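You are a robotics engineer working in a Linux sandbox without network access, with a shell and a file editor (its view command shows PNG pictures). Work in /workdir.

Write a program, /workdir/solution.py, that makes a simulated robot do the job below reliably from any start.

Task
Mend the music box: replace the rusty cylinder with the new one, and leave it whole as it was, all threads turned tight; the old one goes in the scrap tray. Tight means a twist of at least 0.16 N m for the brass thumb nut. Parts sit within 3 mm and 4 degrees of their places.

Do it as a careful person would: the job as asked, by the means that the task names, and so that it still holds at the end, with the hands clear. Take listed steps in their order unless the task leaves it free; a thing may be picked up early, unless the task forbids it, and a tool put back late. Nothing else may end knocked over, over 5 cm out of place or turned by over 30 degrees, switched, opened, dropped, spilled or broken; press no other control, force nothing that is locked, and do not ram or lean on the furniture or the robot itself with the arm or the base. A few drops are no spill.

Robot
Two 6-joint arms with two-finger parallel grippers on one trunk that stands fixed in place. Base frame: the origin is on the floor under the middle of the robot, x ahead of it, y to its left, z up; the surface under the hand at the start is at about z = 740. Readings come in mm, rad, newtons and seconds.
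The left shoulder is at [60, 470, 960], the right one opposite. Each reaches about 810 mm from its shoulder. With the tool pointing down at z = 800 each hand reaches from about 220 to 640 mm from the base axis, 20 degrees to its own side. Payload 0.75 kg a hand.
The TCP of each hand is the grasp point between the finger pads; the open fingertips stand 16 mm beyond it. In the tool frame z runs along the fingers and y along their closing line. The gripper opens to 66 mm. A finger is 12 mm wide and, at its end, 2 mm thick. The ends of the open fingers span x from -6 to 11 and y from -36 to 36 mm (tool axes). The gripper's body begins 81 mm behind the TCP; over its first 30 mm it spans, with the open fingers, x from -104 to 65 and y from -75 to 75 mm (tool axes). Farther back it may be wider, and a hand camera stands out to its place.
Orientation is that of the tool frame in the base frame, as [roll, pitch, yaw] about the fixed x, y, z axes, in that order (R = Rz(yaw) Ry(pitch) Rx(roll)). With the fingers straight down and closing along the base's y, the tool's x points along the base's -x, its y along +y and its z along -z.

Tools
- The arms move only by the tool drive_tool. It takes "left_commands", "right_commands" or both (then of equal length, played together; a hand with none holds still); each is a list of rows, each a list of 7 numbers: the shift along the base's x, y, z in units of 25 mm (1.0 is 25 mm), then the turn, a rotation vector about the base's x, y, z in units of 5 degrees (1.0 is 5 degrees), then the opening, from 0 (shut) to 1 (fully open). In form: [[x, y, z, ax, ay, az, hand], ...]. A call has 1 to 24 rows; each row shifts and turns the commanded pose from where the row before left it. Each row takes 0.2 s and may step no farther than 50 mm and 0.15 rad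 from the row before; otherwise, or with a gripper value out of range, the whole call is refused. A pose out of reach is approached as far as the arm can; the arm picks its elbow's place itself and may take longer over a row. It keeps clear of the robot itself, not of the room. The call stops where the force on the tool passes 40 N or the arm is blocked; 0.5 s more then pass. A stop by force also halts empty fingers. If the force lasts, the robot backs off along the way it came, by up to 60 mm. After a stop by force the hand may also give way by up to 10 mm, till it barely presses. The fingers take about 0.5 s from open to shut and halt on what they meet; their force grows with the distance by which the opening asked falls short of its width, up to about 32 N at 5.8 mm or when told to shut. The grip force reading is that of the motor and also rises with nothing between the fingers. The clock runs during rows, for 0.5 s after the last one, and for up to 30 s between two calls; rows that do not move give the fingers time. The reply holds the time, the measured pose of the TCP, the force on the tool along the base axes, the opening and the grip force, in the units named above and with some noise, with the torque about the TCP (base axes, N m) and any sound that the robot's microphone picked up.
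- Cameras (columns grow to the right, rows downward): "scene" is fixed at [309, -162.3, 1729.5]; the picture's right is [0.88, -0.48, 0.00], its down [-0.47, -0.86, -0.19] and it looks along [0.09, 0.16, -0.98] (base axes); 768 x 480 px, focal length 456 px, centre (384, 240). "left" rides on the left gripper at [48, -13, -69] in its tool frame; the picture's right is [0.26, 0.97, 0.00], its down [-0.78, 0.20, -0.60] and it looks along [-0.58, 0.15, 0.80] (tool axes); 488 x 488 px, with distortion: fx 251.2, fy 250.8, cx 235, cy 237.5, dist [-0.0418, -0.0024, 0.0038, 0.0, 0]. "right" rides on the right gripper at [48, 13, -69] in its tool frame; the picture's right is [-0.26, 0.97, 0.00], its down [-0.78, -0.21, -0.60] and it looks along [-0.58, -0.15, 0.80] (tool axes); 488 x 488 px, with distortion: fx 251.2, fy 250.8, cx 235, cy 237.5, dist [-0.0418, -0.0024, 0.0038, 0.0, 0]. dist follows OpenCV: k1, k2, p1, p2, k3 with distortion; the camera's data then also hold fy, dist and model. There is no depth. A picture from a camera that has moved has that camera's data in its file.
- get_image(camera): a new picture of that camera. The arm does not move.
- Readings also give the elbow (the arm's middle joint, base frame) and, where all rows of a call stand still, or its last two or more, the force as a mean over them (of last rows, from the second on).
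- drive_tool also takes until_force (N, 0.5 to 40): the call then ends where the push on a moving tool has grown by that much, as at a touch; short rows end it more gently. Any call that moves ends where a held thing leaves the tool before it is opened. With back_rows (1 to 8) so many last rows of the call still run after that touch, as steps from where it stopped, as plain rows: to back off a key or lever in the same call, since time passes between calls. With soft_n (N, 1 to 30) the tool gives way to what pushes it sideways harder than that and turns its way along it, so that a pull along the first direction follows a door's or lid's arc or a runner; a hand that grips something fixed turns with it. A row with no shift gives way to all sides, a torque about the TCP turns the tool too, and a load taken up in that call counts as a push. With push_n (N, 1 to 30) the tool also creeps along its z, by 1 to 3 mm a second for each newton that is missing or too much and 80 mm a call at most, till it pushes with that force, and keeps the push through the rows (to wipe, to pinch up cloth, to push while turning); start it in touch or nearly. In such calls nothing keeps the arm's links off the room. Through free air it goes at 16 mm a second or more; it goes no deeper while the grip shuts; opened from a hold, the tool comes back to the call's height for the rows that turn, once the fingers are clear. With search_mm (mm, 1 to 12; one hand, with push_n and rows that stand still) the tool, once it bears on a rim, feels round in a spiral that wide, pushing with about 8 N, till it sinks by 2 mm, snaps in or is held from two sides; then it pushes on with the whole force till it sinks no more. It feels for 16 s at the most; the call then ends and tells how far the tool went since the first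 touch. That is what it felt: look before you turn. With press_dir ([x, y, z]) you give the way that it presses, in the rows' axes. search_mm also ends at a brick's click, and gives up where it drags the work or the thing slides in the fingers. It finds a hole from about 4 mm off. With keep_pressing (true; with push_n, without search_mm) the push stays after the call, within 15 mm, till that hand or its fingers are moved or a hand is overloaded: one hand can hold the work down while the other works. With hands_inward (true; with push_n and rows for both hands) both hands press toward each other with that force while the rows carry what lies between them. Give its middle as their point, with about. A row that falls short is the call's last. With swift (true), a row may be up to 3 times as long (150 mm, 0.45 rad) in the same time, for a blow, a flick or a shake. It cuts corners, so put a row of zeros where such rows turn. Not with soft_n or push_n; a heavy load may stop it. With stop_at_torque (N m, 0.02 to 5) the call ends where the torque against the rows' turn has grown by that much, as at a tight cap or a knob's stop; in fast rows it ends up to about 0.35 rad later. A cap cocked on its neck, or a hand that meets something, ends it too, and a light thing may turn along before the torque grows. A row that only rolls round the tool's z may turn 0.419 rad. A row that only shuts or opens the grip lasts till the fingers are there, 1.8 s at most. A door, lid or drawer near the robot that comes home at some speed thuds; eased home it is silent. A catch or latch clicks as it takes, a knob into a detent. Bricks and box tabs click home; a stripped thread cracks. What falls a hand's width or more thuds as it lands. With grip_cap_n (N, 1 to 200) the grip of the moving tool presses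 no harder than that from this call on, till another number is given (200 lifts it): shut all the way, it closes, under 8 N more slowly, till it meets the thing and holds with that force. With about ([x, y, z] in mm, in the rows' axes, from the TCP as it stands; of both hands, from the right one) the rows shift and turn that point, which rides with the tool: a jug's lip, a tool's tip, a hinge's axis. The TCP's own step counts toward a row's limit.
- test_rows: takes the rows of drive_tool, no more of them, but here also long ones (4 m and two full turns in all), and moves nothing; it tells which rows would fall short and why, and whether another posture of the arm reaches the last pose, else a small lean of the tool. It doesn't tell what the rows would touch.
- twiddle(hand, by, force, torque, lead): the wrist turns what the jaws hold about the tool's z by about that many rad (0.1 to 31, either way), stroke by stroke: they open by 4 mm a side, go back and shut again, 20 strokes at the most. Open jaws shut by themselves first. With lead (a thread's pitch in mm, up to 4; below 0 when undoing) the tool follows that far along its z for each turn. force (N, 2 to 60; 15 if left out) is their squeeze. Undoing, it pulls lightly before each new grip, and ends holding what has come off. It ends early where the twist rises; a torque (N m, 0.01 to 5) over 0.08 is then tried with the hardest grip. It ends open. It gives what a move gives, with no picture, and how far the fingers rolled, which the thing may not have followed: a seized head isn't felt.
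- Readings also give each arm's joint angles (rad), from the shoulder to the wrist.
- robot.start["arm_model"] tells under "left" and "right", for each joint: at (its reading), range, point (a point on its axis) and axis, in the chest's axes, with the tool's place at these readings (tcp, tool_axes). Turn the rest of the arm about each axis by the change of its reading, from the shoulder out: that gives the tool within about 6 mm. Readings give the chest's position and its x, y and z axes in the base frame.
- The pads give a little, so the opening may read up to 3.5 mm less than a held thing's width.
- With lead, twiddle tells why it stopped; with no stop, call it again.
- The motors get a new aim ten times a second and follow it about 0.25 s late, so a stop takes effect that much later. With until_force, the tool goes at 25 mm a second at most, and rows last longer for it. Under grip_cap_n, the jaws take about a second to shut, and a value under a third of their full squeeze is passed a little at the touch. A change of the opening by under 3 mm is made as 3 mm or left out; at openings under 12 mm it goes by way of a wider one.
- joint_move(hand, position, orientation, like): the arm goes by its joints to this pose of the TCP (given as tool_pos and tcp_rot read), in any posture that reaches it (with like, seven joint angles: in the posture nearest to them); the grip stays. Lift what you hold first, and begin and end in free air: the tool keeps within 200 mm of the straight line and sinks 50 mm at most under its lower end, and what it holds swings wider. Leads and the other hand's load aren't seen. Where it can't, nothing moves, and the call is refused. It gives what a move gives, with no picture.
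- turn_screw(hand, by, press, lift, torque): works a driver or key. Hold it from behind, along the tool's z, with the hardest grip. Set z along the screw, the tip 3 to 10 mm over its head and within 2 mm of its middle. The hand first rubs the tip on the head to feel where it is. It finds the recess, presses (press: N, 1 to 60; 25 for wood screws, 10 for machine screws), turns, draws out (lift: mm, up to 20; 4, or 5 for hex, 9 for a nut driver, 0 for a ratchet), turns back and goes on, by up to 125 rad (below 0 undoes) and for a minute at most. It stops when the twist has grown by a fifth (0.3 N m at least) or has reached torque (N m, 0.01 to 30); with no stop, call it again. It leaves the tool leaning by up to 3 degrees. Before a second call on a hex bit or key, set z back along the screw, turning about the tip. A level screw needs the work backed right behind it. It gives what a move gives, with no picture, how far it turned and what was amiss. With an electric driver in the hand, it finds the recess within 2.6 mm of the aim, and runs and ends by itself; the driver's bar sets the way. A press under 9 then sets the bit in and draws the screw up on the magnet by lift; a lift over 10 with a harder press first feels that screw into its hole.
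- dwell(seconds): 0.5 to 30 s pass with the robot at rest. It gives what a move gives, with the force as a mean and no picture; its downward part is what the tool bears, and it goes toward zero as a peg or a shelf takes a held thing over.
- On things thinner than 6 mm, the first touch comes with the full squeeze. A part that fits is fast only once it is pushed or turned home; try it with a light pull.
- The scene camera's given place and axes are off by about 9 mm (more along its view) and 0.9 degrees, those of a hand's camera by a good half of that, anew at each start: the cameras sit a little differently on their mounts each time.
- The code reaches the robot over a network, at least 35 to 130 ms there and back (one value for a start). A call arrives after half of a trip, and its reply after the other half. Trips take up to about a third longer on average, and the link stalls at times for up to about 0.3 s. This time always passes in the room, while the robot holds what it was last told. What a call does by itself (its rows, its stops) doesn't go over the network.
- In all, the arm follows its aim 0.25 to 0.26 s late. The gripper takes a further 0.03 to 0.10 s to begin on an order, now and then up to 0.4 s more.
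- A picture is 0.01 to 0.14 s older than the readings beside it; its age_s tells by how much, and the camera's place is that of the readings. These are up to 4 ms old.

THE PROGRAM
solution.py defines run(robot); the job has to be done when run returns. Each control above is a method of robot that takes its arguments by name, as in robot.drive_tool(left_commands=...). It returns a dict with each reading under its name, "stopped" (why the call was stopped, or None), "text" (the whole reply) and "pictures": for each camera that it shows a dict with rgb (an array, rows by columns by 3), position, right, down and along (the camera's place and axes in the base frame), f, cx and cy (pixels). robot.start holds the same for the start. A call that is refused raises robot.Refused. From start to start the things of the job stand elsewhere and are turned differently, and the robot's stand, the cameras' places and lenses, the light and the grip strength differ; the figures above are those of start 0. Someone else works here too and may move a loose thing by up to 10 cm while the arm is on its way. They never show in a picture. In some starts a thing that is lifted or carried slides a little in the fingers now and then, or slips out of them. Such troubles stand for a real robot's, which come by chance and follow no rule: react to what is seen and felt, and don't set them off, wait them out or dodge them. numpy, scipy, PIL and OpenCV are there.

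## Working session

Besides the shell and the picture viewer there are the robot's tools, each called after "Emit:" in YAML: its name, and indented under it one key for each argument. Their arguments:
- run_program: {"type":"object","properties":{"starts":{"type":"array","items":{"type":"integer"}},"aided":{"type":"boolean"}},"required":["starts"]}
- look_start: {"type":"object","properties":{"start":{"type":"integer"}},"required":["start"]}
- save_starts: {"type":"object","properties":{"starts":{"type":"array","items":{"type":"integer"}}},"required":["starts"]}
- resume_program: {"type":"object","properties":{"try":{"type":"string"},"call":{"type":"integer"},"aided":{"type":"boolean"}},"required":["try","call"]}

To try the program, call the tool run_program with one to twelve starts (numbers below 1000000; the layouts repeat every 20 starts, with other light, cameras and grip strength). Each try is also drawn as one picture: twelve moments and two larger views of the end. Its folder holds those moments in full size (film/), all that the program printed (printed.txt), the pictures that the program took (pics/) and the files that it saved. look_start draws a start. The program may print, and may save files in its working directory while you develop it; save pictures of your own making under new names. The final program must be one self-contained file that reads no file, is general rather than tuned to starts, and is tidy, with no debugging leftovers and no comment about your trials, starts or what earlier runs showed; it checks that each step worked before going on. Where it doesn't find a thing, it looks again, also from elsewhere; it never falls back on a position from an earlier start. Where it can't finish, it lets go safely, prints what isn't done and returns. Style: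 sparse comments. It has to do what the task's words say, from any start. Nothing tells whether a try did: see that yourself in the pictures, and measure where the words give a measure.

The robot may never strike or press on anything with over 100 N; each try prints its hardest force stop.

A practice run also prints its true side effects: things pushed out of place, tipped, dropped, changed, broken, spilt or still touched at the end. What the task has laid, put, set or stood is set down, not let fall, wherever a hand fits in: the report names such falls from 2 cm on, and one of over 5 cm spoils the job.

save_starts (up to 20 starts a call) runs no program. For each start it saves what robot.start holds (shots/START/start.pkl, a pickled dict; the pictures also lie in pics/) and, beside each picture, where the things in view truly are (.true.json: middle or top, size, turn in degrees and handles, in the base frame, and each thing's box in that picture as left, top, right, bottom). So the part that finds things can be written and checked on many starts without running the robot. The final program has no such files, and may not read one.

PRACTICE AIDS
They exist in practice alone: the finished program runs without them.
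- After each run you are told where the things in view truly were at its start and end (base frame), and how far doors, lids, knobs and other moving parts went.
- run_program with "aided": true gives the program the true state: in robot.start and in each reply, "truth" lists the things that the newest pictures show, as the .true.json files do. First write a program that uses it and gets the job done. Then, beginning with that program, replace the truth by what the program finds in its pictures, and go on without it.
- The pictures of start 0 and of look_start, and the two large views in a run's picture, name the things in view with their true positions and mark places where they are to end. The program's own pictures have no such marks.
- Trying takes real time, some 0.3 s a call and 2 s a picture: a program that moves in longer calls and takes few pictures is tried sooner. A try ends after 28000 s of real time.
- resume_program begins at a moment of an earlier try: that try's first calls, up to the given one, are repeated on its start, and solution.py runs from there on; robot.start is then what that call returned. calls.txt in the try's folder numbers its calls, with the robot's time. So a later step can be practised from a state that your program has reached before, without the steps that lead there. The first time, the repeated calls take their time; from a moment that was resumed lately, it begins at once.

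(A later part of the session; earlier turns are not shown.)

```bash
cd /workdir; cat src/f_job.py
```

```text
NUT_GRIP = (0, 0, 29.5)
NUT_GRIPS = [Grip(cost, hand_down(NUT_GRIP, heading), 24.8, opening)
             for cost, opening in ((0, 36), (3, 30)) for heading in np.arange(12) * np.pi / 6]
MOST_LEAN, MOST_SIDE_LEAN = 0.72, 0.62
STROKE = 5.3
LIFT = 11.5
TWIST_WANTED, TWIST_ENOUGH = 0.22, 0.185


def cylinder_grips(shifts=(0, -10, 10, -20, 20)):
    return [Grip(cost + abs(x) / 10, hand_down((2 + x, 0, 11), heading), 25.4, opening)
            for cost, opening in ((0, 38), (3, 31)) for x in shifts for heading in (0, np.pi)]


def bridge_grips(leans=(0,)):
    return [Grip(5 * abs(lean), backed(hand_down((0, 0, 19.5), heading, lean), 9.0), 11.4, 30)
            for heading in (0, np.pi) for lean in leans]


def fallen_bridge_grips(pose):
    """Grips round the beam from the side that is up, also shifted or leaning to keep clear of other things."""
    quarter, grips = np.round(np.arctan2(*pose.R[2, 1:]) * 2 / np.pi), []
    width = 8.2 if quarter % 2 else 11.4
    for x, lean, skew, depth, (cost, room), heading in itertools.product(
            (0, -12, 12, -24, 24), (0, -0.2, 0.2, -0.4, 0.4), (0, -0.22, 0.22), (9, 12, 14), ((0, 18), (3, 9)),
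            (0, np.pi)):
        beam = Pose((x, 0, 19.4), rot([-quarter * np.pi / 2, 0, 0])) * hand_down((0, 0, 0), heading, lean)
        tool = backed(beam * Pose(R=rot([skew, 0, 0])), depth)
        cost += abs(x) / 2.5 + 5 * abs(lean) + 25 * abs(skew) + depth - 9
        grips.append(Grip(cost, tool, width, width + room, backed(beam, depth).inv() * tool))
    return grips


def fallen_nut_grips(tilt):
    """Grips across the head or stem of a nut tipped about its y axis. Leaning ones let the hand turn it farther."""
    grips = []
    for (cost, height, width, opening), lean, depth, heading in itertools.product(
            ((0, 21.4, 24.8, 36), (3, 21.4, 24.8, 30), (2, 7.0, 14.3, 23)),
            (MOST_LEAN, 0.6, 0.4, 0.2, 0, -0.35), (8, 12), (0, np.pi)):
        if height > 16 or tilt - lean > 1.55:
            cost += 30 * (max(tilt - lean, MOST_LEAN) - max(tilt - MOST_LEAN, MOST_LEAN)) + abs(lean) + (depth - 8) / 2
            tool = Pose(height * UP, rot([0, lean - tilt, 0])) * hand_down(depth * UP, heading) * Pose((-2.5, 0, 0))
            grips.append(Grip(cost, tool, width, opening))
    return grips


class Job(Bench):
    def __init__(self, robot):
        super().__init__(robot)
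        self.arm, self.helper = self.cell.arms
        self.home = self.stand = self.way = None

    def steps(self):
        first, second = self.nuts
        return [('find the music box, the new cylinder and the tray', self.survey),
                ('take the cover off', self.take_cover_off),
                ('draw the case within reach', lambda: self.slide_case(self.stand)),
                ('undo the first thumb nut', lambda: self.unscrew(first)),
                ('undo the second thumb nut', lambda: self.unscrew(second)),
                ('take the bridge off', self.take_bridge_off),
                ('put the rusty cylinder in the scrap tray', self.scrap_old),
                ('fit the new cylinder', self.fit_new),
                ('fit the bridge', self.fit_bridge),
                ('tighten the first thumb nut', lambda: self.screw_on(first)),
                ('tighten the second thumb nut', lambda: self.screw_on(second)),
                ('slide the case back', lambda: self.slide_case(self.home)),
                ('put the cover on', self.fit_cover),
                ('take the hands away', lambda: self.retire(self.busy))]

    def attempt(self, step):
        """Does a step. After a mishap it frees the hands, finds what has fallen and starts the step over."""
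        for tries_left in range(5, -1, -1):
            try:
                self.free_hands()
                for part in self.parts:
                    if part.lost:
                        below = part.pose(part.middle) * (1, 1, 0) + MAT_Z * UP
                        self.find(self.handiest(below), part, below, 130)
                return step()
            except Exception as mishap:
                if not tries_left:
                    raise Failed(str(mishap)) from mishap
                print(f'Starting the step over: {mishap}')

    def free_hands(self):
        for arm in self.cell.arms:
            self.feel(arm)
            if self.held(arm):
                self.park(self.held(arm), arm.pose.p)
            elif arm.grip < 1:
                self.back_off(arm, max(arm.opening + 12 * (arm.grip == 0), 30))

    def give_up(self):
        """Puts down what is held, at the worst straight below the hand, and takes the hands away."""
        for again in range(3):
                for arm in filter(self.held, self.cell.arms if again else ()):
                    self.creep(arm, arm.pose.raised(TABLE_Z - arm.pose.p[2]))
                    self.held(arm).set(self.held(arm).pose)
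                self.free_hands()
                return self.busy and self.retire(self.busy)

    def survey(self):
        self.overviews = self.overviews or self.cell.locate()
        self.find(self.helper, self.tray, np.array([0, -230, MAT_Z]), 220)
        self.find(self.helper, self.new, np.array([-40, -230, MAT_Z]), 220, [self.helper.view])
        views = self.find(self.arm, self.cover, np.array([20, 100, MAT_Z + 100]), 200)
        under = self.cover.pose * COVER_SEAT.inv()
        fits = [self.fit(self.case, views, flat(*under.p[:2], MAT_Z, under.yaw + turn), self.case.spread(1.5))
                for turn in (0, np.pi)]
        self.case.set(max(fits, key=lambda f: f.share).pose)
        for part in (self.cover, self.bridge, self.old, *self.nuts):
            part.set(self.case.pose * part.seat, self.case)
        self.plan()

    def plan(self):
        """Chooses where the case is to stand for the work. Drawn straight across its length, it would tip."""
        self.home = self.stand = self.case.pose
        self.way = [(CASE, self.home)]
        tools = [seat * hand_down(NUT_GRIP, 0) for seat in NUT_SEATS] + [CYLINDER_SEAT * cylinder_grips()[0].tool]
        things = self.things(*self.group(self.case), self.cover)
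        corners = np.array(list(itertools.product((-119, 143), (-60, 60), [0])))
        room = min(12, clearance(self.way, things) - 0.5)
        inward = unit(np.r_[self.arm.foot - self.home.p[:2], 0])

        def cost(shift):
            stretch = max(self.arm.stretch(self.home.moved(shift) * tool) for tool in tools)
            askew = max(abs(unit(shift) @ self.home.R[:, 1]) - 0.72, 0) + max(0.72 - unit(shift) @ inward, 0)
            return (max(stretch - 550, 0) / 4) ** 2 + np.linalg.norm(shift) * 0.5 + (40 + 1000 * askew) * shift.any()

        for shift in sorted(np.array(list(itertools.product(range(-200, 41, 8), range(-40, 241, 8), [0]))), key=cost):
            way = [(CASE, self.home.moved(shift * t)) for t in np.linspace(1, 0, 7)]
            if not shift.any() or off_mat(way[0][1](corners)).max() < 0 and clearance(way, things) > room:
                self.stand, self.way = way[0][1], way
                return

    def fetch(self, arm, part, grips, then=(), rise=25):
        """Picks a part up. If it lies out of this hand's reach, the other one first puts it between them."""
        if part.shape is not CYLINDER:
            self.stand_up(part, grips)
        elif not part.carrier:
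            self.roll_to_suit(self.nearest_arm(part.pose.p), part, grips)
        other = self.helper if arm is self.arm else self.arm
        if self.nearest_arm(part.pose.p) is other and self.best_grip(arm, part, grips, [part.pose])[0] > 8:
            self.pick(other, part, grips, rise=rise)
            holds = [(other, [part.as_held]), (arm, grips[:2])]
            between = (arm.foot + other.foot) / 2 + (200, 0)
            self.put(other, part, self.free_spot(part, between, np.pi / 8 * np.arange(-6, 7), holds))
        self.pick(arm, part, grips, then, rise)

    def roll_to_suit(self, arm, cylinder, grips):
        """A cylinder looks the same however it is rolled: takes it to be rolled as suits the hand."""
        roll = np.arctan2(cylinder.pose.R[2, 1], cylinder.pose.R[2, 2])
        poses = [cylinder.pose * Pose(R=rot([angle - roll, 0, 0])) for angle in (0, -0.3, 0.3, -0.56, 0.56)]
        cylinder.set(min(poses, key=lambda pose: 6 * pose.tilt + self.best_grip(arm, cylinder, grips, [pose])[0]))

    def fallen_grips(self, part):
        if part is self.bridge:
            return fallen_bridge_grips(part.pose)
        tilt = part.pose.tilt
        if 0.3 < tilt < 2.9:
            part.set(Pose(part.pose.p, rot(np.arctan2(*part.pose.R[1::-1, 2]) * UP) @ rot([0, tilt, 0])))
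            spins = [(10 * abs(spin), spin) for spin in (0, -0.3, 0.3, -0.55, 0.55)]
        else:
            spins = [(0, spin) for spin in np.arange(8) * np.pi / 4]
        return [grip._replace(cost=grip.cost + cost, tool=flat(0, 0, 0, spin) * grip.tool)
                for grip in fallen_nut_grips(tilt) for cost, spin in spins]

    def best_arm(self, part, grips):
        """The least cost at which a hand can take a part, and that hand."""
        return min(((self.best_grip(arm, part, grips, [part.pose])[0] + 4 * (arm is self.helper), arm)
                    for arm in self.cell.arms), key=lambda item: item[0])

    def stand_up(self, part, usual_grips):
        """Sets a fallen nut or bridge upright and in the clear, in as many goes as the wrist needs."""
        for goes in range(6):
            upright = part.pose.tilt < (0.1 if part is self.bridge else 0.3)
            if part.carrier or upright and (goes or self.best_arm(part, usual_grips)[0] < 12):
                return
            grips = self.fallen_grips(part)
            self.pick(self.best_arm(part, grips)[1], part, grips)
            self.park(part, part.pose.p)
        raise Failed(f'the fallen {part.name} does not stand up')

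    def knob_grips(self):
        out = self.arm.bearing(self.case.pose.p) - self.case.pose.yaw
        return [Grip(6 * lean + abs(turn), backed(hand_down((0, 0, 87.7), out + turn, lean), 3.3), 20.0, 46)
                for lean in (0, 0.12, 0.24, 0.36, 0.48) for turn in (0, -0.5, 0.5)]

    def park(self, part, near):
        """Puts a held part aside, out of the way of the work to come."""
        arm, keep_free = part.carrier, [(hand_shape(50), self.stand * CYLINDER_SEAT * cylinder_grips()[0].tool)]
        turns, rest, holds = 0.4 * np.arange(-4, 5) if part.period else [0], None, []
        if part is self.cover:
            near, keep_free = np.array([20, MAT_CENTRE[1] + MAT_HALF[1] + 70]), keep_free + self.way
        elif part is self.bridge and part.local.tilt < 2.2:
            roll = np.arctan2(*-part.local.R[2, 1:])
            part.grip = part.grip._replace(opening=part.grip.width + 7)
            turns = np.pi / 6 * np.arange(-5, 7)
            rest = tipped(BRIDGE, roll - np.sign(roll) * MOST_SIDE_LEAN).raised(9 * (abs(roll) > 2.3))
        elif part in self.nuts and part.local.tilt < 2.9:
            part.local = part.local * flat(0, 0, 0, np.arctan2(*part.local.R[2, 1::-1]))
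            turns = np.pi / 6 * np.arange(-5, 7)
            rest = tipped(NUT, pitch=max(np.pi - part.local.tilt - MOST_LEAN, 0))
            if rest.tilt > 0.3:
                holds = [(arm, [g._replace(tool=g.tool.raised(25)) for g in fallen_nut_grips(rest.tilt)[:2]])]
        self.put(arm, part, self.free_spot(part, near, turns, [(arm, [part.as_held])] + holds, keep_free, rest))

    def take_cover_off(self):
        self.pick(self.arm, self.cover, self.knob_grips(), rise=80 if self.cover.carrier else 40)
        self.plan()
        self.park(self.cover, None)

    def slide_case(self, goal):
        """Draws the case over the board by its bridge."""
        arm, case = self.arm, self.case
        for _ in range(3):
            if np.linalg.norm(goal.p - case.pose.p) < 18:
                return
            grips = bridge_grips((0, 0.15, -0.15, 0.3, -0.3, 0.45, -0.45))
            self.reach_for(arm, self.bridge, grips, [goal * BRIDGE_SEAT])
            if self.close(arm, self.bridge):
                self.draw(goal)
                arm.relax()
            self.let_go(arm, self.bridge, carrier=case)
            self.track(arm, case)
        if np.linalg.norm(goal.p - case.pose.p) > 30:
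            raise Failed('the case does not slide')

    def draw(self, goal):
        """The hand bears half the weight, so that the board stays put, and leads sideways, where the arm is soft."""
        arm, case, level = self.arm, self.case, self.arm.pose.p[2]
        way = unit(goal.p - case.pose.p)
        for _ in range(90):
            before, left = arm.pose, goal.p - case.pose.p
            out = unit(np.r_[before.p[:2] - arm.foot, 0])
            axes = np.array([out, np.cross(UP, out), UP]).T
            if left @ out * np.sign(way @ out) < 1.0:
                return
            aim, pull = unit(left + 8 * way) @ axes, -arm.force @ axes
            lead = (6.5 * aim + LIFT * UP - pull) * (0, 2.2, 0.2)
            lead[2] = min(lead[2], level + 3.5 - before.p[2])
            step = aim * min(np.linalg.norm(left), 8) * (abs(lead[1]) < 7 and lead[2] < 1.2)
            turn = np.clip(0.3 * wrap(goal.yaw - case.pose.yaw), -0.012, 0.012) * step.any()
            stopped = arm.nudge(np.r_[axes @ (step + lead), 0, 0, turn * (abs(arm.get('torque')[2]) < 0.2)])
            moved = (arm.pose.p - before.p) * (1, 1, 0)
            if stopped or abs(arm.opening - self.bridge.grip.width) > 1.3:
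                return
            if np.linalg.norm(moved) > 1:
                view = arm.snap()
                shift = self.cell.follow_board(arm, view, moved)
                if off_mat(self.cover.pose.p) > 0:
                    self.cover.set(shift * self.cover.pose)
                case.set(shift * case.pose.moved(moved))
                if not self.accept(case, self.fit(case, [arm.look(view)], case.pose, case.spread(4)), 0.3):
                    return

    def wrist_at(self, point, angle):
        """The upright tool at a point, turned so that the last joint stands at this angle."""
        tool = hand_down(point, self.arm.bearing(point))
        q = self.arm.joints_for(tool)
        if q is None:
            raise Failed('a thumb nut is out of reach')
        return hand_down(point, self.arm.bearing(point) + angle - q[5])

    def on_stud(self, nut):
        """Whether a nut is on its stud. If so, it goes with the case."""
        off = (self.case.pose * nut.seat).inv() * nut.pose
        if np.linalg.norm(off.p[:2]) > 3 or abs(off.p[2] - 3) > 5.5 or off.tilt > 0.25:
            return False
        nut.set(self.case.pose * nut.seat.raised(off.p[2]), self.case)
        return True

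    def reach_for_stud(self, nut, angle):
        tool = nut.pose.inv() * self.wrist_at(nut.pose(NUT_GRIP), angle)
        self.reach_for(self.arm, nut, [NUT_GRIPS[0]._replace(tool=tool)])

    def regrip(self, nut, angle):
        """Lets go of a nut on its stud, winds the wrist back above it and takes it again. Tells how high it stands."""
        arm = self.arm
        arm.set_grip(NUT_GRIPS[0].opening)
        arm.move(arm.pose.raised(19), step=8.0)
        if abs(angle - arm.q[5]) > 0.05:
            arm.roll(angle - arm.q[5])
        self.track(arm, self.case, 1.5)
        fit = self.fit(nut, [arm.view], nut.pose, (0.5, 0.5, 2.0, 0, 0, 0))
        nut.local = nut.local.raised(0.5 * (fit.pose.p[2] - nut.pose.p[2]))
        tool = self.wrist_at(nut.pose(NUT_GRIP), angle)
        if np.linalg.norm((tool.p - arm.pose.p)[:2]) > 12 or not self.approach(arm, tool):
            arm.move(arm.pose.raised(19), step=8.0)
            self.reach_for_stud(nut, angle)
        if not self.close(arm, nut):
            nut.set(nut.pose)
            nut.lost = True
            raise Failed('the fingers do not close on a thumb nut')
        return nut.local.p[2] - nut.seat.p[2]

    def comes_off(self):
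        """Tries the held nut with a light pull."""
        arm, start = self.arm, self.arm.pose
        arm.move(start.raised(1.5))
        for _ in range(8):
            if arm.force[2] < -7.5:
                break
            if arm.pose.p[2] > start.p[2] + 4:
                return True
            arm.nudge(np.r_[1.5 * UP, 0, 0, 0])
        arm.relax()
        return False

    def unscrew(self, nut):
        if self.on_stud(nut):
            self.turn_off(nut)
        else:
            self.fetch(self.arm, nut, NUT_GRIPS)
        self.park(nut, self.case.pose(nut.seat.p) + (0, 140, 0))

    def turn_off(self, nut):
        arm = self.arm
        self.reach_for_stud(nut, -STROKE / 2)
        for _ in range(14):
            height = self.regrip(nut, -STROKE / 2)
            arm.roll(STROKE)
            nut.local = nut.seat.raised(min(height + STROKE / 2 / np.pi, 6.5))
            grip = arm.pose.inv() * nut.pose
            if height > 4.9 and self.comes_off():
                nut.set(arm.pose * grip, arm)
                return self.lift(arm, 20)
        raise Failed('a thumb nut does not come off')

    def take_bridge_off(self):
        self.fetch(self.arm, self.bridge, bridge_grips(), rise=30)
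        self.park(self.bridge, self.case.pose.p + (0, 140, 0))

    def scrap_old(self):
        arm, old = self.helper, self.old
        self.fetch(arm, old, cylinder_grips([0]) if old.carrier else cylinder_grips(), rise=40)
        for _ in range(3):
            self.travel(arm, self.within_reach(arm, self.tray_spot() * old.local.inv(), 70))
            if self.track(arm, self.tray) < 10:
                break
        self.put(arm, old, self.tray_spot())
        self.track(arm, self.tray, view=arm.view)
        if np.any(np.abs((self.tray.pose.inv() * old.pose)([(-58, 0, 0), (58, 0, 0)])) > (94, 54, 26)):
            raise Failed('the rusty cylinder does not lie in the tray')

    def tray_spot(self):
        tray, old = self.tray.pose, self.old
        beds = [tray * flat(x, y, TRAY_FLOOR, yaw) * LYING
                for x, y, yaw in itertools.product((0, -15, 15), (0, -12, 12), (0, np.pi))]
        return min(beds, key=lambda bed: self.effort(self.helper, old, bed, old.as_held)
                   + np.linalg.norm(bed.p[:2] - tray.p[:2]) / 10 + 0.1 * abs(wrap(bed.yaw - old.pose.yaw)))

    def fit_new(self):
        self.fetch(self.arm, self.new, cylinder_grips(), [self.case.pose * CYLINDER_SEAT])
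        self.install(self.arm, self.new, 19, 45)

    def fit_bridge(self):
        self.fetch(self.arm, self.bridge, bridge_grips(), [self.case.pose * BRIDGE_SEAT])
        self.install(self.arm, self.bridge, 13, 30)

    def start_nut(self, nut):
        """Sets a nut on its stud and gives it a first turn, till it holds against a light pull."""
        arm = self.arm
        self.fetch(arm, nut, NUT_GRIPS)
        for _ in range(4):
            tool = self.wrist_at((self.case.pose * nut.seat)(NUT_GRIP), STROKE / 2)
            self.seat(arm, nut, 8, 30, 6.5, (tool * nut.local).yaw - self.case.pose.yaw)
            arm.nudge(np.r_[-1.5 * UP, 0, 0, 0])
            arm.roll(-STROKE, stop_at_torque=0.12)
            self.feel(arm)
            if not self.comes_off():
                return nut.set(self.case.pose * nut.seat.raised(5.7), self.case)
            self.lift(arm, 20)
        raise Failed('a thumb nut does not take on its thread')

    def twist(self):
        readings = [self.arm.get('torque')[2]]
        for _ in range(2):
            self.arm.rest(1)
            readings.append(self.arm.get('torque')[2])
        return np.mean(readings)

    def tighten(self, idle):
        """Turns the held nut on in small steps till it is tight or the pads slip. Tells the twist reached."""
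        arm, twists = self.arm, [0.0]
        start = arm.pose
        for _ in range(20):
            arm.roll(-0.05)
            twists.append(self.twist() - idle)
            if np.mean(twists[-2:]) > TWIST_WANTED or np.linalg.norm((arm.pose.p - start.p)[:2]) > 2.0:
                break
        return np.convolve(twists, [0.5, 0.5], 'valid').max()

    def screw_on(self, nut):
        arm, idle, stops = self.arm, [0.03], 0
        if self.on_stud(nut) and nut.local.p[2] < nut.seat.p[2] + 4.5:
            self.reach_for_stud(nut, STROKE / 2)
        else:
            if nut.carrier:
                self.unscrew(nut)
            self.start_nut(nut)
        for _ in range(18):
            height = self.regrip(nut, STROKE / 2)
            if stops and height < 1.3:
                if self.tighten(max(np.median(idle), 0.02)) > TWIST_ENOUGH:
                    return self.let_go(arm, nut, carrier=self.case)
                continue
            if stops > 2:
                self.unscrew(nut)
                raise Failed('a thumb nut binds on its thread')
            start = arm.q[5]
            stops = stops + 1 if arm.roll(-STROKE, 0.4 if height > 1.6 else 0.13, stop_at_torque=0.08) else 0
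            nut.local = nut.seat.raised(max(height - (start - arm.q[5]) / 2 / np.pi, 0))
            if height > 1.6 and not stops:
                idle.append(self.twist())
        raise Failed('a thumb nut does not turn tight')

    def fit_cover(self):
        self.pick(self.arm, self.cover, self.knob_grips(), [self.case.pose * COVER_SEAT])
        self.install(self.arm, self.cover, 6.2, 80)


def run(robot):
    job = Job(robot)
    steps = job.steps()
    for done, (_, step) in enumerate(steps):
        try:
            job.attempt(step)
        except Failed as reason:
            job.give_up()
            print(f'Gave up: {reason}. Not done: {"; ".join(what for what, _ in steps[done:])}.')
            return
    print('The music box is mended and the rusty cylinder is in the scrap tray.')
```

```bash
cd /workdir; cat src/d_parts.py; cat src/b_arm.py
```

```text
def case_shape():
    s = Shape().block((-118.5, 118.5), (-59.6, 59.6), (0, 37.5), 5).block((-112, 112), (-51.8, 51.8), (39, 45.2), 4)
    s.block((-33, 43), (-44, -2), (67.3, 69.3), 3).block((-33, 43), (-44, -24), (45, 67.3), 3)
    s.drum((-66, -28, 45), (-66, -28, 62), 16, gap=2.5).box((118, 143), (-20, 20), (2, 38))
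    for k in (-1, 0, 1):
        s.ring(np.array([5.1 + 27 * k, -34, 69.8]), 3.4)
    for k in (-1, 1):
        s.block(sorted((47 * k, 93.7 * k)), (0.3, 23.7), (45, 72), 3, foot=True)
        s.drum((82 * k, 12, 72), (82 * k, 12, 84), 3, (), 1.0)
    return s


def cover_shape():
    s = Shape().block((-119.1, 119.1), (-59.1, 59.1), (0, 70), 4, foot=True)
    s.solids.clear()
    for k in (-1, 1):
        s.box(sorted((113 * k, 119.1 * k)), (-59.1, 59.1), (0, 70))
        s.box((-119.1, 119.1), sorted((53 * k, 59.1 * k)), (0, 70))
        s.box(sorted((104 * k, 119.1 * k)), (-59.1, 59.1), (65, 70))
        s.box((-119.1, 119.1), sorted((44 * k, 59.1 * k)), (65, 70))
        s.frame(sorted((16 * k, 104 * k)), (-44, 44), 70, cut=7, gap=3)
    return s.box((-16, 16), (-59.1, 59.1), (65, 70)).drum((0, 0, 84), (0, 0, 91.5), 10, (1,), 1.0)


def bridge_shape():
    s = Shape().block((-53, 53), (-5.7, 5.7), (15.3, 23.5), foot=True)
    for k in (-1, 1):
        s.block(sorted((47.1 * k, 93.9 * k)), (-11.8, 11.8), (0.2, 4.6), foot=True)
        s.block(sorted((47.5 * k, 53 * k)), (-5.7, 5.7), (4.6, 23.5))
        s.ring(np.array([82 * k, 0, 4.8]), 3.5, gap=1.0)
    return s


def nut_shape():
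    s = Shape().drum((0, 0, 15.8), (0, 0, 26), 13.0, (0,), 1.0).drum((0, 0, 0), (0, 0, 15.8), 7.35, (0,), 1.0)
    s.solid(np.vstack([12.25 * spokes(2, 16) + 26.9 * UP, 20 * UP]))
    return s.ring(26.9 * UP, 12.25, gap=1.0).ring(26.9 * UP, 3.1, gap=0.6)


def cylinder_shape():
    s = Shape().drum((-33.2, 0, 0), (43.2, 0, 0), 12.9).drum((-45, 0, 0), (-39.8, 0, 0), 15.7)
    return s.drum((-58.5, 0, 0), (58.5, 0, 0), 3)


def tray_shape():
    s = Shape().box((-90, 90), (-50, 50), (0, 4)).frame((-94.5, 94.5), (-53.9, 53.9), 25, cut=14, gap=4)
    for out in spokes(2, 24):
        s.points.append(np.sign(out) * (80.5, 39.9, 0) + 14 * out + 25 * UP)
        s.tangents.append(np.cross(UP, out))
    for k in (-1, 1):
        s.box(sorted((92 * k, 94 * k)), (-54, 54), (0, 25)).box((-94, 94), sorted((52 * k, 54 * k)), (0, 25))
    return s


def fittings_shape():
    """The cradles and pegs that are fixed on the board."""
    s = Shape()
    for x, y in itertools.product((-80, -20), (-177, -283)):
        s.box((x - 11.5, x + 11.5), (y - 5, y + 5), (MAT_Z, MAT_Z + 25))
    for y in (-45, 45):
        s.box((-94, -86), (y - 4, y + 4), (MAT_Z, MAT_Z + 9))
    return s


def tipped(shape, roll=0.0, pitch=0.0):
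    """The pose in which a shape, turned like this, touches level ground about the origin."""
    R = rot([0, pitch, 0]) @ rot([roll, 0, 0])
    skin = shape.skin @ R.T
    return Pose((*-(skin.min(0) + skin.max(0))[:2] / 2, -skin[:, 2].min()), R)


def leaning(shape, rolls, pitches, highest):
    """Poses in which a fallen shape might lie on or against other things."""
    poses = [tipped(shape, *turn).raised(z) for *turn, z in itertools.product(rolls, pitches, range(0, 101, 20))]
    return [pose for pose in poses if pose(shape.skin)[:, 2].max() < highest]


CASE, COVER, BRIDGE, NUT, CYLINDER = case_shape(), cover_shape(), bridge_shape(), nut_shape(), cylinder_shape()
TRAY, FITTINGS = tray_shape(), fittings_shape()
TRUNK = Shape().box((60, 185), (-640, 640), (740, 812))
BACKDROP = Shape().solid([(x, y, z) for x, z in ((190, 740), (325, 1040), (345, 740)) for y in (-270, 270)])
COVER_SEAT, BRIDGE_SEAT = Pose((0, 0, 39)), Pose((0, 12, 72))
CYLINDER_SEAT = Pose((0, 12, 68.3), rot([-0.56, 0, 0]))
NUT_SEATS = [Pose((-82, 12, 77)), Pose((82, 12, 77))]
CASE_LEVELS, TRAY_FLOOR = (45.2, 71.0), 5.0
CRADLES = np.array([(-80, -230, MAT_Z + 21), (-20, -230, MAT_Z + 21)])
LYING = Pose((0, 0, 14.0), rot([0, 0.023, 0]))
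NUT_RESTS = [tipped(NUT, pitch=angle) for angle in (0, 1.231, np.pi / 2, np.pi)]
BRIDGE_RESTS = [Pose(), tipped(BRIDGE, 1.883), tipped(BRIDGE, np.pi)]
LEANING = {BRIDGE: leaning(BRIDGE, (0, 1.883, -1.883, np.pi), (0, 0.2, 0.4, 0.6), 110),
           CYLINDER: leaning(CYLINDER, [0], (0, 0.25, -0.25, 0.5, -0.5), 115),
           COVER: leaning(COVER, 0.2 * np.arange(-4, 5), (0, 0.17, 0.34, 0.5), 195)}
CAMERA_MOUNT = {
    'left': Pose((47.5, -12.8, -70.0), nearest_rotation(
        [[0.255, -0.776, -0.577], [0.967, 0.205, 0.152], [0.0, -0.596, 0.803]])),
    'right': Pose((47.5, 12.8, -69.2), nearest_rotation(
        [[-0.256, -0.776, -0.576], [0.967, -0.205, -0.154], [0.001, -0.596, 0.803]])),
}
# Errors of an arm: joint zeros, foot, camera mount, sag, and a remainder that depends on the posture.
ERROR_SD = np.r_[0.015, 0.01, 0.01, 0.06, 0.03, 0.04, 8, 8, 4, 0.004, 0.006, 0.02,
                 5, 5, 5, 0.007, 0.007, 0.007, 0.005, 0.005, 0.5, 0.5, 0.4, 0.0015, 0.0015, 0.001]
FRICTION_BAND = np.array([3.2, 12.0, 9.0, 2.0, 3.5, 3.0]) * 1e-3
DROOP = np.array([0, -14.0, -8.0, 0, 0, 0]) * 1e-3
LEAST_STEP = np.array([1.0, 3.0, 3.0, 1.5, 1.5, 1.5]) * 1e-3
# Outlines of an open finger's end: the tip's edge, the pad's front edge, the back.
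FINGER_FAR = [((0, 0, 15.25), (7.5, 0, 15.25)), ((-2.45, 0, 13), (-9.7, 0, -20)), ((8.4, 2.5, 13), (12.1, 10, -5))]
FINGER_NEAR = [((0, 0, 14.45), (7.5, 0, 14.1)), ((-1.6, 0, 13), (-4.15, 0, -20)), ((8.6, 2.5, 13), (12.35, 10, -5))]


class Arm:
    def __init__(self, cell, name):
        self.cell, self.name = cell, name
        start = cell.reading
        model = start['arm_model'][name]
        chest = Pose(start['chest position'], nearest_rotation(np.array(start['chest axes']).T))
        self.zero = np.array(model['at'])[JOINTS]
        self.limits = np.array(model['range'])[JOINTS]
        self.points = chest(np.array(model['point'])[JOINTS])
        self.axes = unit(np.array(model['axis'])[JOINTS]) @ chest.R.T
        self.home = chest * Pose(model['tcp'], nearest_rotation(np.array(model['tool_axes']).T))
        self.errors, self.cov = np.zeros(26), np.diag(ERROR_SD ** 2)
        self.q = self.zero.copy()
        self.bias = np.zeros(6)
        self.read()
        self.q_seen, self.slack = self.q.copy(), np.zeros(6)
        self.grip = 1.0
        self.aim_R = np.diag([-1.0, 1, -1])
        self.view = None

    def get(self, what):
        return self.cell.reading[f'{self.name}_{what}']

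    @property
    def opening(self):
        return float(self.get('opening'))

    @property
    def force(self):
        return self.cell.base.R @ self.get('force')

    def read(self):
        self.read_pose = Pose(self.get('tool_pos'), Rotation.from_euler('xyz', self.get('tcp_rot')).as_matrix())
        self.q = self.solve(self.read_pose.moved(self.bias), np.array(self.get('joint angles'))[JOINTS], self.chain)

    def chain(self, q):
        """Nominal tool pose in the base frame, and its Jacobian."""
        link, axes, points = Pose(), [], []
        for axis, point, angle in zip(self.axes, self.points, q - self.zero):
            axes.append(link.R @ axis)
            points.append(link(point))
            R = rot(axis * angle)
            link = link * Pose(point - R @ point, R)
        tool, axes = link * self.home, np.array(axes)
        return tool, np.vstack([np.cross(axes, tool.p - np.array(points)).T, axes.T])

    def true_chain(self, q, errors=None):
        """True tool pose in the mat's frame, and its Jacobian."""
        x = self.errors if errors is None else errors
        lever = self.chain(q)[1][2] / 400
        tool, J = self.chain(q + x[:6] + np.r_[0, x[18:20] * lever[1:3], 0, 0, 0])
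        foot = Pose(self.points[1])
        frame = self.cell.base * foot.moved(x[6:12]) * foot.inv()
        return (frame * tool).moved(x[20:]), np.vstack([frame.R @ J[:3], frame.R @ J[3:]])

    def mount(self, errors=None):
        return CAMERA_MOUNT[self.name].moved((self.errors if errors is None else errors)[12:18])

    @property
    def pose(self):
        return self.true_chain(self.q)[0]

    @property
    def foot(self):
        return self.cell.base(self.points[1] + self.errors[6:9])[:2]

    def stretch(self, pose):
        """How far the wrist is from the shoulder with the tool at this pose."""
        return np.linalg.norm(pose((0, 0, -200)) - self.cell.base(self.points[1] + self.errors[6:9]))

    def bearing(self, point):
        return np.arctan2(*(point[:2] - self.foot)[::-1])

    def solve(self, pose, q, chain):
        q = q.copy()
        for _ in range(40):
            tool, J = chain(q)
            e = pose.minus(tool)
            if np.abs(e * [1, 1, 1, 200, 200, 200]).max() < 0.005:
                break
            W = np.array([1, 1, 1, 200, 200, 200])[:, None] * J
            step = np.linalg.solve(W.T @ W + 20 * np.eye(6), W.T @ (e * [1, 1, 1, 200, 200, 200]))
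            q += step / max(1.0, np.abs(step).max() / 0.4)
            q[2] = max(q[2], 0.1)
        return q

    def joints_for(self, pose):
        """Joint readings that bring the true tool to this pose, or None if out of reach."""
        if self.stretch(pose) > 600:
            return None
        turn = (-1 if self.name == 'left' else 1) * wrap(self.bearing(pose.p) - self.cell.base.yaw)
        seed = np.array([turn, 0.5, 1.5, 0.0, 1.1, turn])
        tool, J = self.true_chain(seed)
        seed[5] += wrap(pose.yaw - tool.yaw) * np.sign(J[5, 5])
        q = self.solve(pose, seed, self.true_chain)
        q[5] = wrap(q[5])
        miss = pose.minus(self.true_chain(q)[0])
        inside = np.all(q > self.limits[:, 0] + 0.06) and np.all(q < self.limits[:, 1] - 0.06)
        return q if inside and q[2] > 0.4 and np.linalg.norm(miss[:3]) < 0.5 else None

    def call(self, method, **arguments):
        self.cell.reading = getattr(self.cell.robot, method)(**arguments)
        self.read()
        return self.cell.reading

    def drive(self, rows, **options):
        for row in rows:
            self.aim_R = rot(np.radians(5) * np.array(row[3:])) @ self.aim_R
        rows = [[float(v) for v in row] + [float(self.grip)] for row in rows]
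        return self.call('drive_tool', **{f'{self.name}_commands': rows}, **options)

    def rest(self, rows=2, **options):
        return self.drive(np.zeros((rows, 6)), **options)

    def follow(self, path, loaded=False, **options):
        """Plays commanded poses (base frame); tells why it stopped, if it did.

        A joint trails its command by its friction, so the command is known from the joint and its slack."""
        before, q_aim = self.q.copy(), self.q + DROOP + self.slack
        aim = self.chain(q_aim)[0]
        path = split_steps(aim, path)
        for i in range(0, len(path), 24):
            part, last = path[i:i + 24], self.q.copy()
            rows = [b.minus(a) / np.r_[[25.0] * 3, [np.radians(5)] * 3] for a, b in zip([aim] + part, part)]
            stopped = self.drive(rows, **options)['stopped']
            if stopped:
                self.slack = np.zeros(6)
                return stopped
            aim = part[-1]
        lag = self.solve(aim, self.q, self.chain) - self.q - DROOP
        moved = self.q - (last if len(path) % 24 > 3 else before)
        self.slack = lag if loaded else np.where(np.abs(moved) > 2 * LEAST_STEP, FRICTION_BAND * np.sign(moved),
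                                                 np.clip(lag, -FRICTION_BAND, FRICTION_BAND))
        return None

    def nudge(self, d):
        """Shifts and turns the command by d, on top of whatever it leads the tool by."""
        aim, step = self.q + DROOP + self.slack, self.solve(self.pose.moved(d), self.q, self.true_chain) - self.q
        n = int(np.linalg.norm(d[:3]) / 6) + 1
        return self.follow([self.chain(aim + step * (i + 1) / n)[0] for i in range(n)], loaded=True)

    def relax(self):
        """Takes the command back to where the tool is, so that it presses on nothing."""
        self.follow([self.chain(self.q + DROOP)[0]], loaded=True)

    def steer(self, goal, step=25.0, turn=0.13, **options):
        """Goes straight to these joint readings, leading each joint by its friction."""
        change = goal - self.q
        lead = DROOP + FRICTION_BAND * np.sign(change) * (np.abs(change) > LEAST_STEP / 2)
        a, b = self.chain(self.q)[0], self.chain(goal)[0]
        sweep = np.linalg.norm(b.minus(a)[3:]) if abs(change[5]) < 2 else np.abs(change[[0, 4, 5]]).sum()
        n = int(np.ceil(max(np.linalg.norm(b.p - a.p) / step, sweep / turn, 1)))
        pace = np.r_[0.4, np.ones(n - 1), 0.5, 0.15] if n > 2 else np.ones(n)
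        path = []
        for t in np.cumsum(pace) / pace.sum():
            between = self.q + t * change
            q = self.solve(Pose(a.p + t * (b.p - a.p), self.chain(between)[0].R), between, self.chain)
            path.append(self.chain(q + lead)[0])
        return self.follow(path, **options)

    def move(self, pose, **options):
        goal = self.joints_for(pose)
        if goal is None:
            raise Failed(f'the {self.name} hand cannot reach {np.round(pose.p)}')
        return self.steer(goal, **options)

    def roll(self, angle, step=0.4, **options):
        """Turns the tool about its own axis, counterclockwise as seen from behind it."""
        n = int(np.ceil(abs(angle) / step))
        row = np.r_[0, 0, 0, -self.aim_R[:, 2] * angle / n / np.radians(5)]
        for i in range(0, n, 24):
            stopped = self.drive([row] * min(n - i, 24), **options)['stopped']
            if stopped:
                self.slack = np.zeros(6)
                return stopped
        self.slack[5] = FRICTION_BAND[5] * np.sign(angle)
        return None

    def set_grip(self, width, **options):
        self.grip = float(np.clip(width / FULL_OPEN, 0, 1))
        self.rest(1, **options)

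    def absorb(self, H, residual, noise):
        gain = self.cov @ H.T @ np.linalg.inv(H @ self.cov @ H.T + noise)
        self.errors += gain @ residual
        self.cov -= gain @ H @ self.cov
        self.cov = (self.cov + self.cov.T) / 2

    def camera(self, q, errors=None):
        return self.true_chain(q, errors)[0] * self.mount(errors)

    def camera_slopes(self, q):
        pose = self.camera(q)
        return np.array([self.camera(q, self.errors + 1e-3 * s).minus(pose) for s in np.diag(ERROR_SD)]).T / (
            1e-3 * ERROR_SD)

    def snap(self):
        view = View(self.cell.robot.get_image(camera=self.name)['pictures'][self.name])
        tool = view.given * CAMERA_MOUNT[self.name].inv()
        view.q = self.solve(tool, self.q, self.chain)
        view.tool, view.opening = tool * CAMERA_MOUNT[self.name] * self.mount().inv(), self.opening
        view.mask_fingers()
        self.bias += 0.3 * (tool.minus(self.read_pose) - self.bias)
        self.q = view.q.copy()
        return view

    def forget(self, q):
        """Lets the part of the errors that depends on the posture fade, as the arm has moved."""
        keep = np.exp(-np.linalg.norm(q - self.q_seen) / 0.6 - 0.03)
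        fade = np.r_[np.ones(20), np.full(6, keep)]
        self.errors *= fade
        self.cov = self.cov * np.outer(fade, fade) + np.diag((1 - fade ** 2) * ERROR_SD ** 2)
        self.cov[[6, 7, 11], [6, 7, 11]] += np.array([0.05, 0.05, 1e-4]) ** 2
        self.q_seen = q

    def learn(self, view, measured, info):
        noise = np.linalg.inv(info + 1e-9 * np.eye(6)) + np.diag([0.1, 0.1, 0.1, 4e-4, 4e-4, 4e-4]) ** 2
        errors, cov = self.errors.copy(), self.cov.copy()
        for _ in range(2):
            H = self.camera_slopes(view.q)
            residual = measured.minus(self.camera(view.q)) + H @ (self.errors - errors)
            self.errors, self.cov = errors.copy(), cov.copy()
            self.absorb(H, residual, noise)

    def look(self, view=None):
        """Takes a picture, finds the camera's true pose on the mat's grid, and learns from it."""
        view = view or self.snap()
        self.forget(view.q)
        guess, H = self.camera(view.q), self.camera_slopes(view.q)
        spread = H @ self.cov @ H.T + np.diag([1.5, 1.5, 1.5, 0.005, 0.005, 0.005]) ** 2
        rays, normals = grid_points(view)
        fit = (guess, None, 0, 0.0)
        if len(rays) > 100:
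            fit = fit_grid(rays, normals, guess, guess, np.linalg.inv(spread), view.f[0])
            if fit[3] < 0.8 and len(rays) > 500:
                coarse = search_grid(rays, normals, guess)
                other = fit_grid(rays, normals, coarse, guess, np.linalg.inv(spread) / 25, view.f[0])
                fit = max(fit, other, key=lambda item: item[2])
        measured, info, count, share = fit
        if count > 100 and share > 0.7:
            jump = measured.minus(guess)
            if jump @ np.linalg.solve(H @ self.cov @ H.T + np.linalg.inv(info + 1e-9 * np.eye(6)), jump) > 40:
                self.cov[20:, 20:] += np.diag(jump ** 2)
            self.learn(view, measured, info)
        view.tool = self.true_chain(view.q)[0]
        view.pose = view.tool * self.mount()
        self.view = view
        return view

    def calibrate_mount(self, view, image, least):
        """Finds where the camera sits on the hand from the outlines of the open fingers."""
        grey = np.log(image.mean(2) + 25)
        points, owners = [], []
        for side in (1, -1):
            lines = FINGER_NEAR if (side < 0) == (self.name == 'left') else FINGER_FAR
            for (a, b), n in zip(lines, (8, 24, 20)):
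                points.append((np.linspace(a, b, n) + [0, self.opening / 2, 0]) * [1, side, 1])
                owners.append([3, side * (self.opening / 2 + 2), 4])

        def outline(shift):
            view.pose = self.mount().moved(shift)
            uv = [view.project(p) for p in points]
            normals = [unit((a[-1] - a[0])[::-1] * [-1, 1]) for a in uv]
            normals = [n * np.sign(n @ (a.mean(0) - view.project(o))) for n, a, o in zip(normals, uv, owners)]
            return np.vstack(uv), np.vstack([np.tile(n, (len(a), 1)) for n, a in zip(normals, uv)])

        world_pose = view.pose
        normals, shift = outline(np.zeros(3))[1][::3], np.zeros(3)
        for size, blur in ((2.0, 5), (0.5, 2)):
            shifts = shift + size * np.array(list(itertools.product(range(-11, 12), repeat=3)))
            uv = view.project(np.vstack(points)[::3] - shifts[:, None])
            contrast = view.sample(uv + blur * normals, grey) - view.sample(uv - blur * normals, grey)
            shift = shifts[np.clip(contrast, -0.3, 0.3).mean(1).argmax()]
        shift, prior = np.r_[shift, 0, 0, 0], np.diag([0, 0, 0, 1, 1, 1] / ERROR_SD[12:18] ** 2) + 0.01 * np.eye(6)
        for reach in (5, 4, 3, 2, 2):
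            uv, normals = outline(shift)
            J = np.stack([((outline(shift + d * 1e-3)[0] - uv) * normals).sum(1) * 1e3 for d in np.eye(6)], -1)
            steps = np.arange(-reach, reach + 0.01, 0.25)
            profile = view.sample(uv[:, None] + steps[:, None] * normals[:, None], image).mean(2)
            slope = cv2.GaussianBlur(np.gradient(profile, axis=1), (9, 1), 2)
            e = steps[slope.argmax(1)]
            w = (slope.max(1) > 1) / (1 + (e / (0.3 * reach)) ** 2) ** 2
            info = J.T @ (J * w[:, None])
            shift = shift + np.linalg.solve(info + prior, J.T @ (w * e) - prior @ shift)
        view.pose = world_pose
        good = (np.abs(e) < 0.8) & (slope.max(1) > 1)
        if good.mean() < least or min(good[:52].mean(), good[52:].mean()) < 0.4:
            return False
        noise = np.linalg.inv(info / 4 + 1e-3 * prior) + np.diag([0.3, 0.25, 0.4, 0, 0, 0]) ** 2
        self.absorb(np.eye(26)[12:18], shift, noise)
        return True


def split_steps(start, path):
    out = []
    for pose in path:
        d = pose.minus(start)
        n = int(np.ceil(max(np.linalg.norm(d[:3]) / 48, np.linalg.norm(d[3:]) / 0.145, 1)))
        out += [start.moved(d * (i + 1) / n) for i in range(n)]
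        start = pose
    return out


class Cell:
    """The robot with its two arms, located on the mat. The mat's grid is the world frame."""

    def __init__(self, robot):
        self.robot, self.reading = robot, robot.start
        self.base = Pose((-400, -40, 0))
        self.arms = self.left, self.right = Arm(self, 'left'), Arm(self, 'right')

    def locate(self):
        """Looks at the board with each hand to place the robot on it, and calibrates the hand cameras."""
        views = []
        for arm, side in ((self.left, 1), (self.right, -1)):
            brightest, placed = View(self.robot.start['pictures'][arm.name]).smooth, []
            for n, (x, y, z) in enumerate(((280, 340, 1030), (300, 230, 1040), (260, 400, 1060), (330, 170, 1000),
                                           (330, 300, 980))):
                arm.move(self.base * hand_down((x, side * y + 40, z), 0, -0.2))
                arm.rest()
                view = arm.snap()
                brightest = np.maximum(brightest, view.smooth)
                placed += [view] if self.place(arm, view) else []
                if n and placed and arm.calibrate_mount(view, brightest, 0.9 - 0.1 * n):
                    break
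            else:
                raise Failed(f'the {arm.name} hand does not find the craft board')
            if arm is self.left:
                self.base = self.base.moved(np.r_[(placed[0].pose.p - arm.camera(placed[0].q).p)[:2], 0])
            for view in placed:
                arm.forget(view.q)
                arm.learn(view, view.pose, view.info)
                view.tool = view.pose * arm.mount().inv()
                view.mask_fingers()
            views += placed
        return views

    def place(self, arm, view):
        """Finds a camera's pose from the board's grid and border alone."""
        rays, normals = grid_points(view)
        if len(rays) < 500:
            return False
        guess = arm.camera(view.q)
        view.pose, view.info, _, share = fit_grid(
            rays, normals, search_grid(rays, normals, guess), guess, np.eye(6) * 1e-3, view.f[0])
        shift, border = mat_offset(view)
        view.pose = view.pose.moved(shift)
        return share > 0.8 and border > 50 and (arm is self.left or np.abs(view.pose.p - guess.p).max() < 70)

    def follow_board(self, arm, view, moved):
        """Finds how much of a hand's move the board has shared. Gives the robot's shift in the board's frame."""
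        guess = arm.camera(view.q)
        rays, normals = grid_points(view)
        loose = np.diag(1 / np.array([8, 8, 1.5, 0.005, 0.005, 0.03]) ** 2)
        trail = -moved * np.linspace(0, 1, int(np.linalg.norm(moved) / 4) + 2)[:, None]
        fits = [fit_grid(rays, normals, guess.moved(d), guess.moved(d), loose, view.f[0]) for d in trail[::2]]
        jumps = [fit[0].minus(guess) for fit in fits if fit[2] > 200 and fit[3] > 0.8]
        jump = min(jumps, key=lambda d: np.linalg.norm(d[:3] - trail, axis=1).min() + np.linalg.norm(d) / 10,
                   default=np.zeros(6))
        if np.linalg.norm(jump[:2]) < 1.5 and abs(jump[5]) < 0.006:
            return Pose()
        shift = guess.moved(jump * (1, 1, 0, 0, 0, 1)) * guess.inv()
        self.base = shift * self.base
        return shift
```

```bash
cd /workdir; sed -n 1,260p src/a_base.py | grep -n "hand_shape" -A22 | head -70; ls runs | tail -8; cat runs/043*/printed.txt | tail -40 | cut -c1-220
```

```text
041_start410
041_start411
041_start412
041_start413
041_start414
041_start415
042_start411
043_start240
! mishap in bridge Failed('the left hand cannot reach [144. 331. 784.]') call 593
FAILED in bridge Failed('the left hand cannot reach [144. 331. 785.]') call 599
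```

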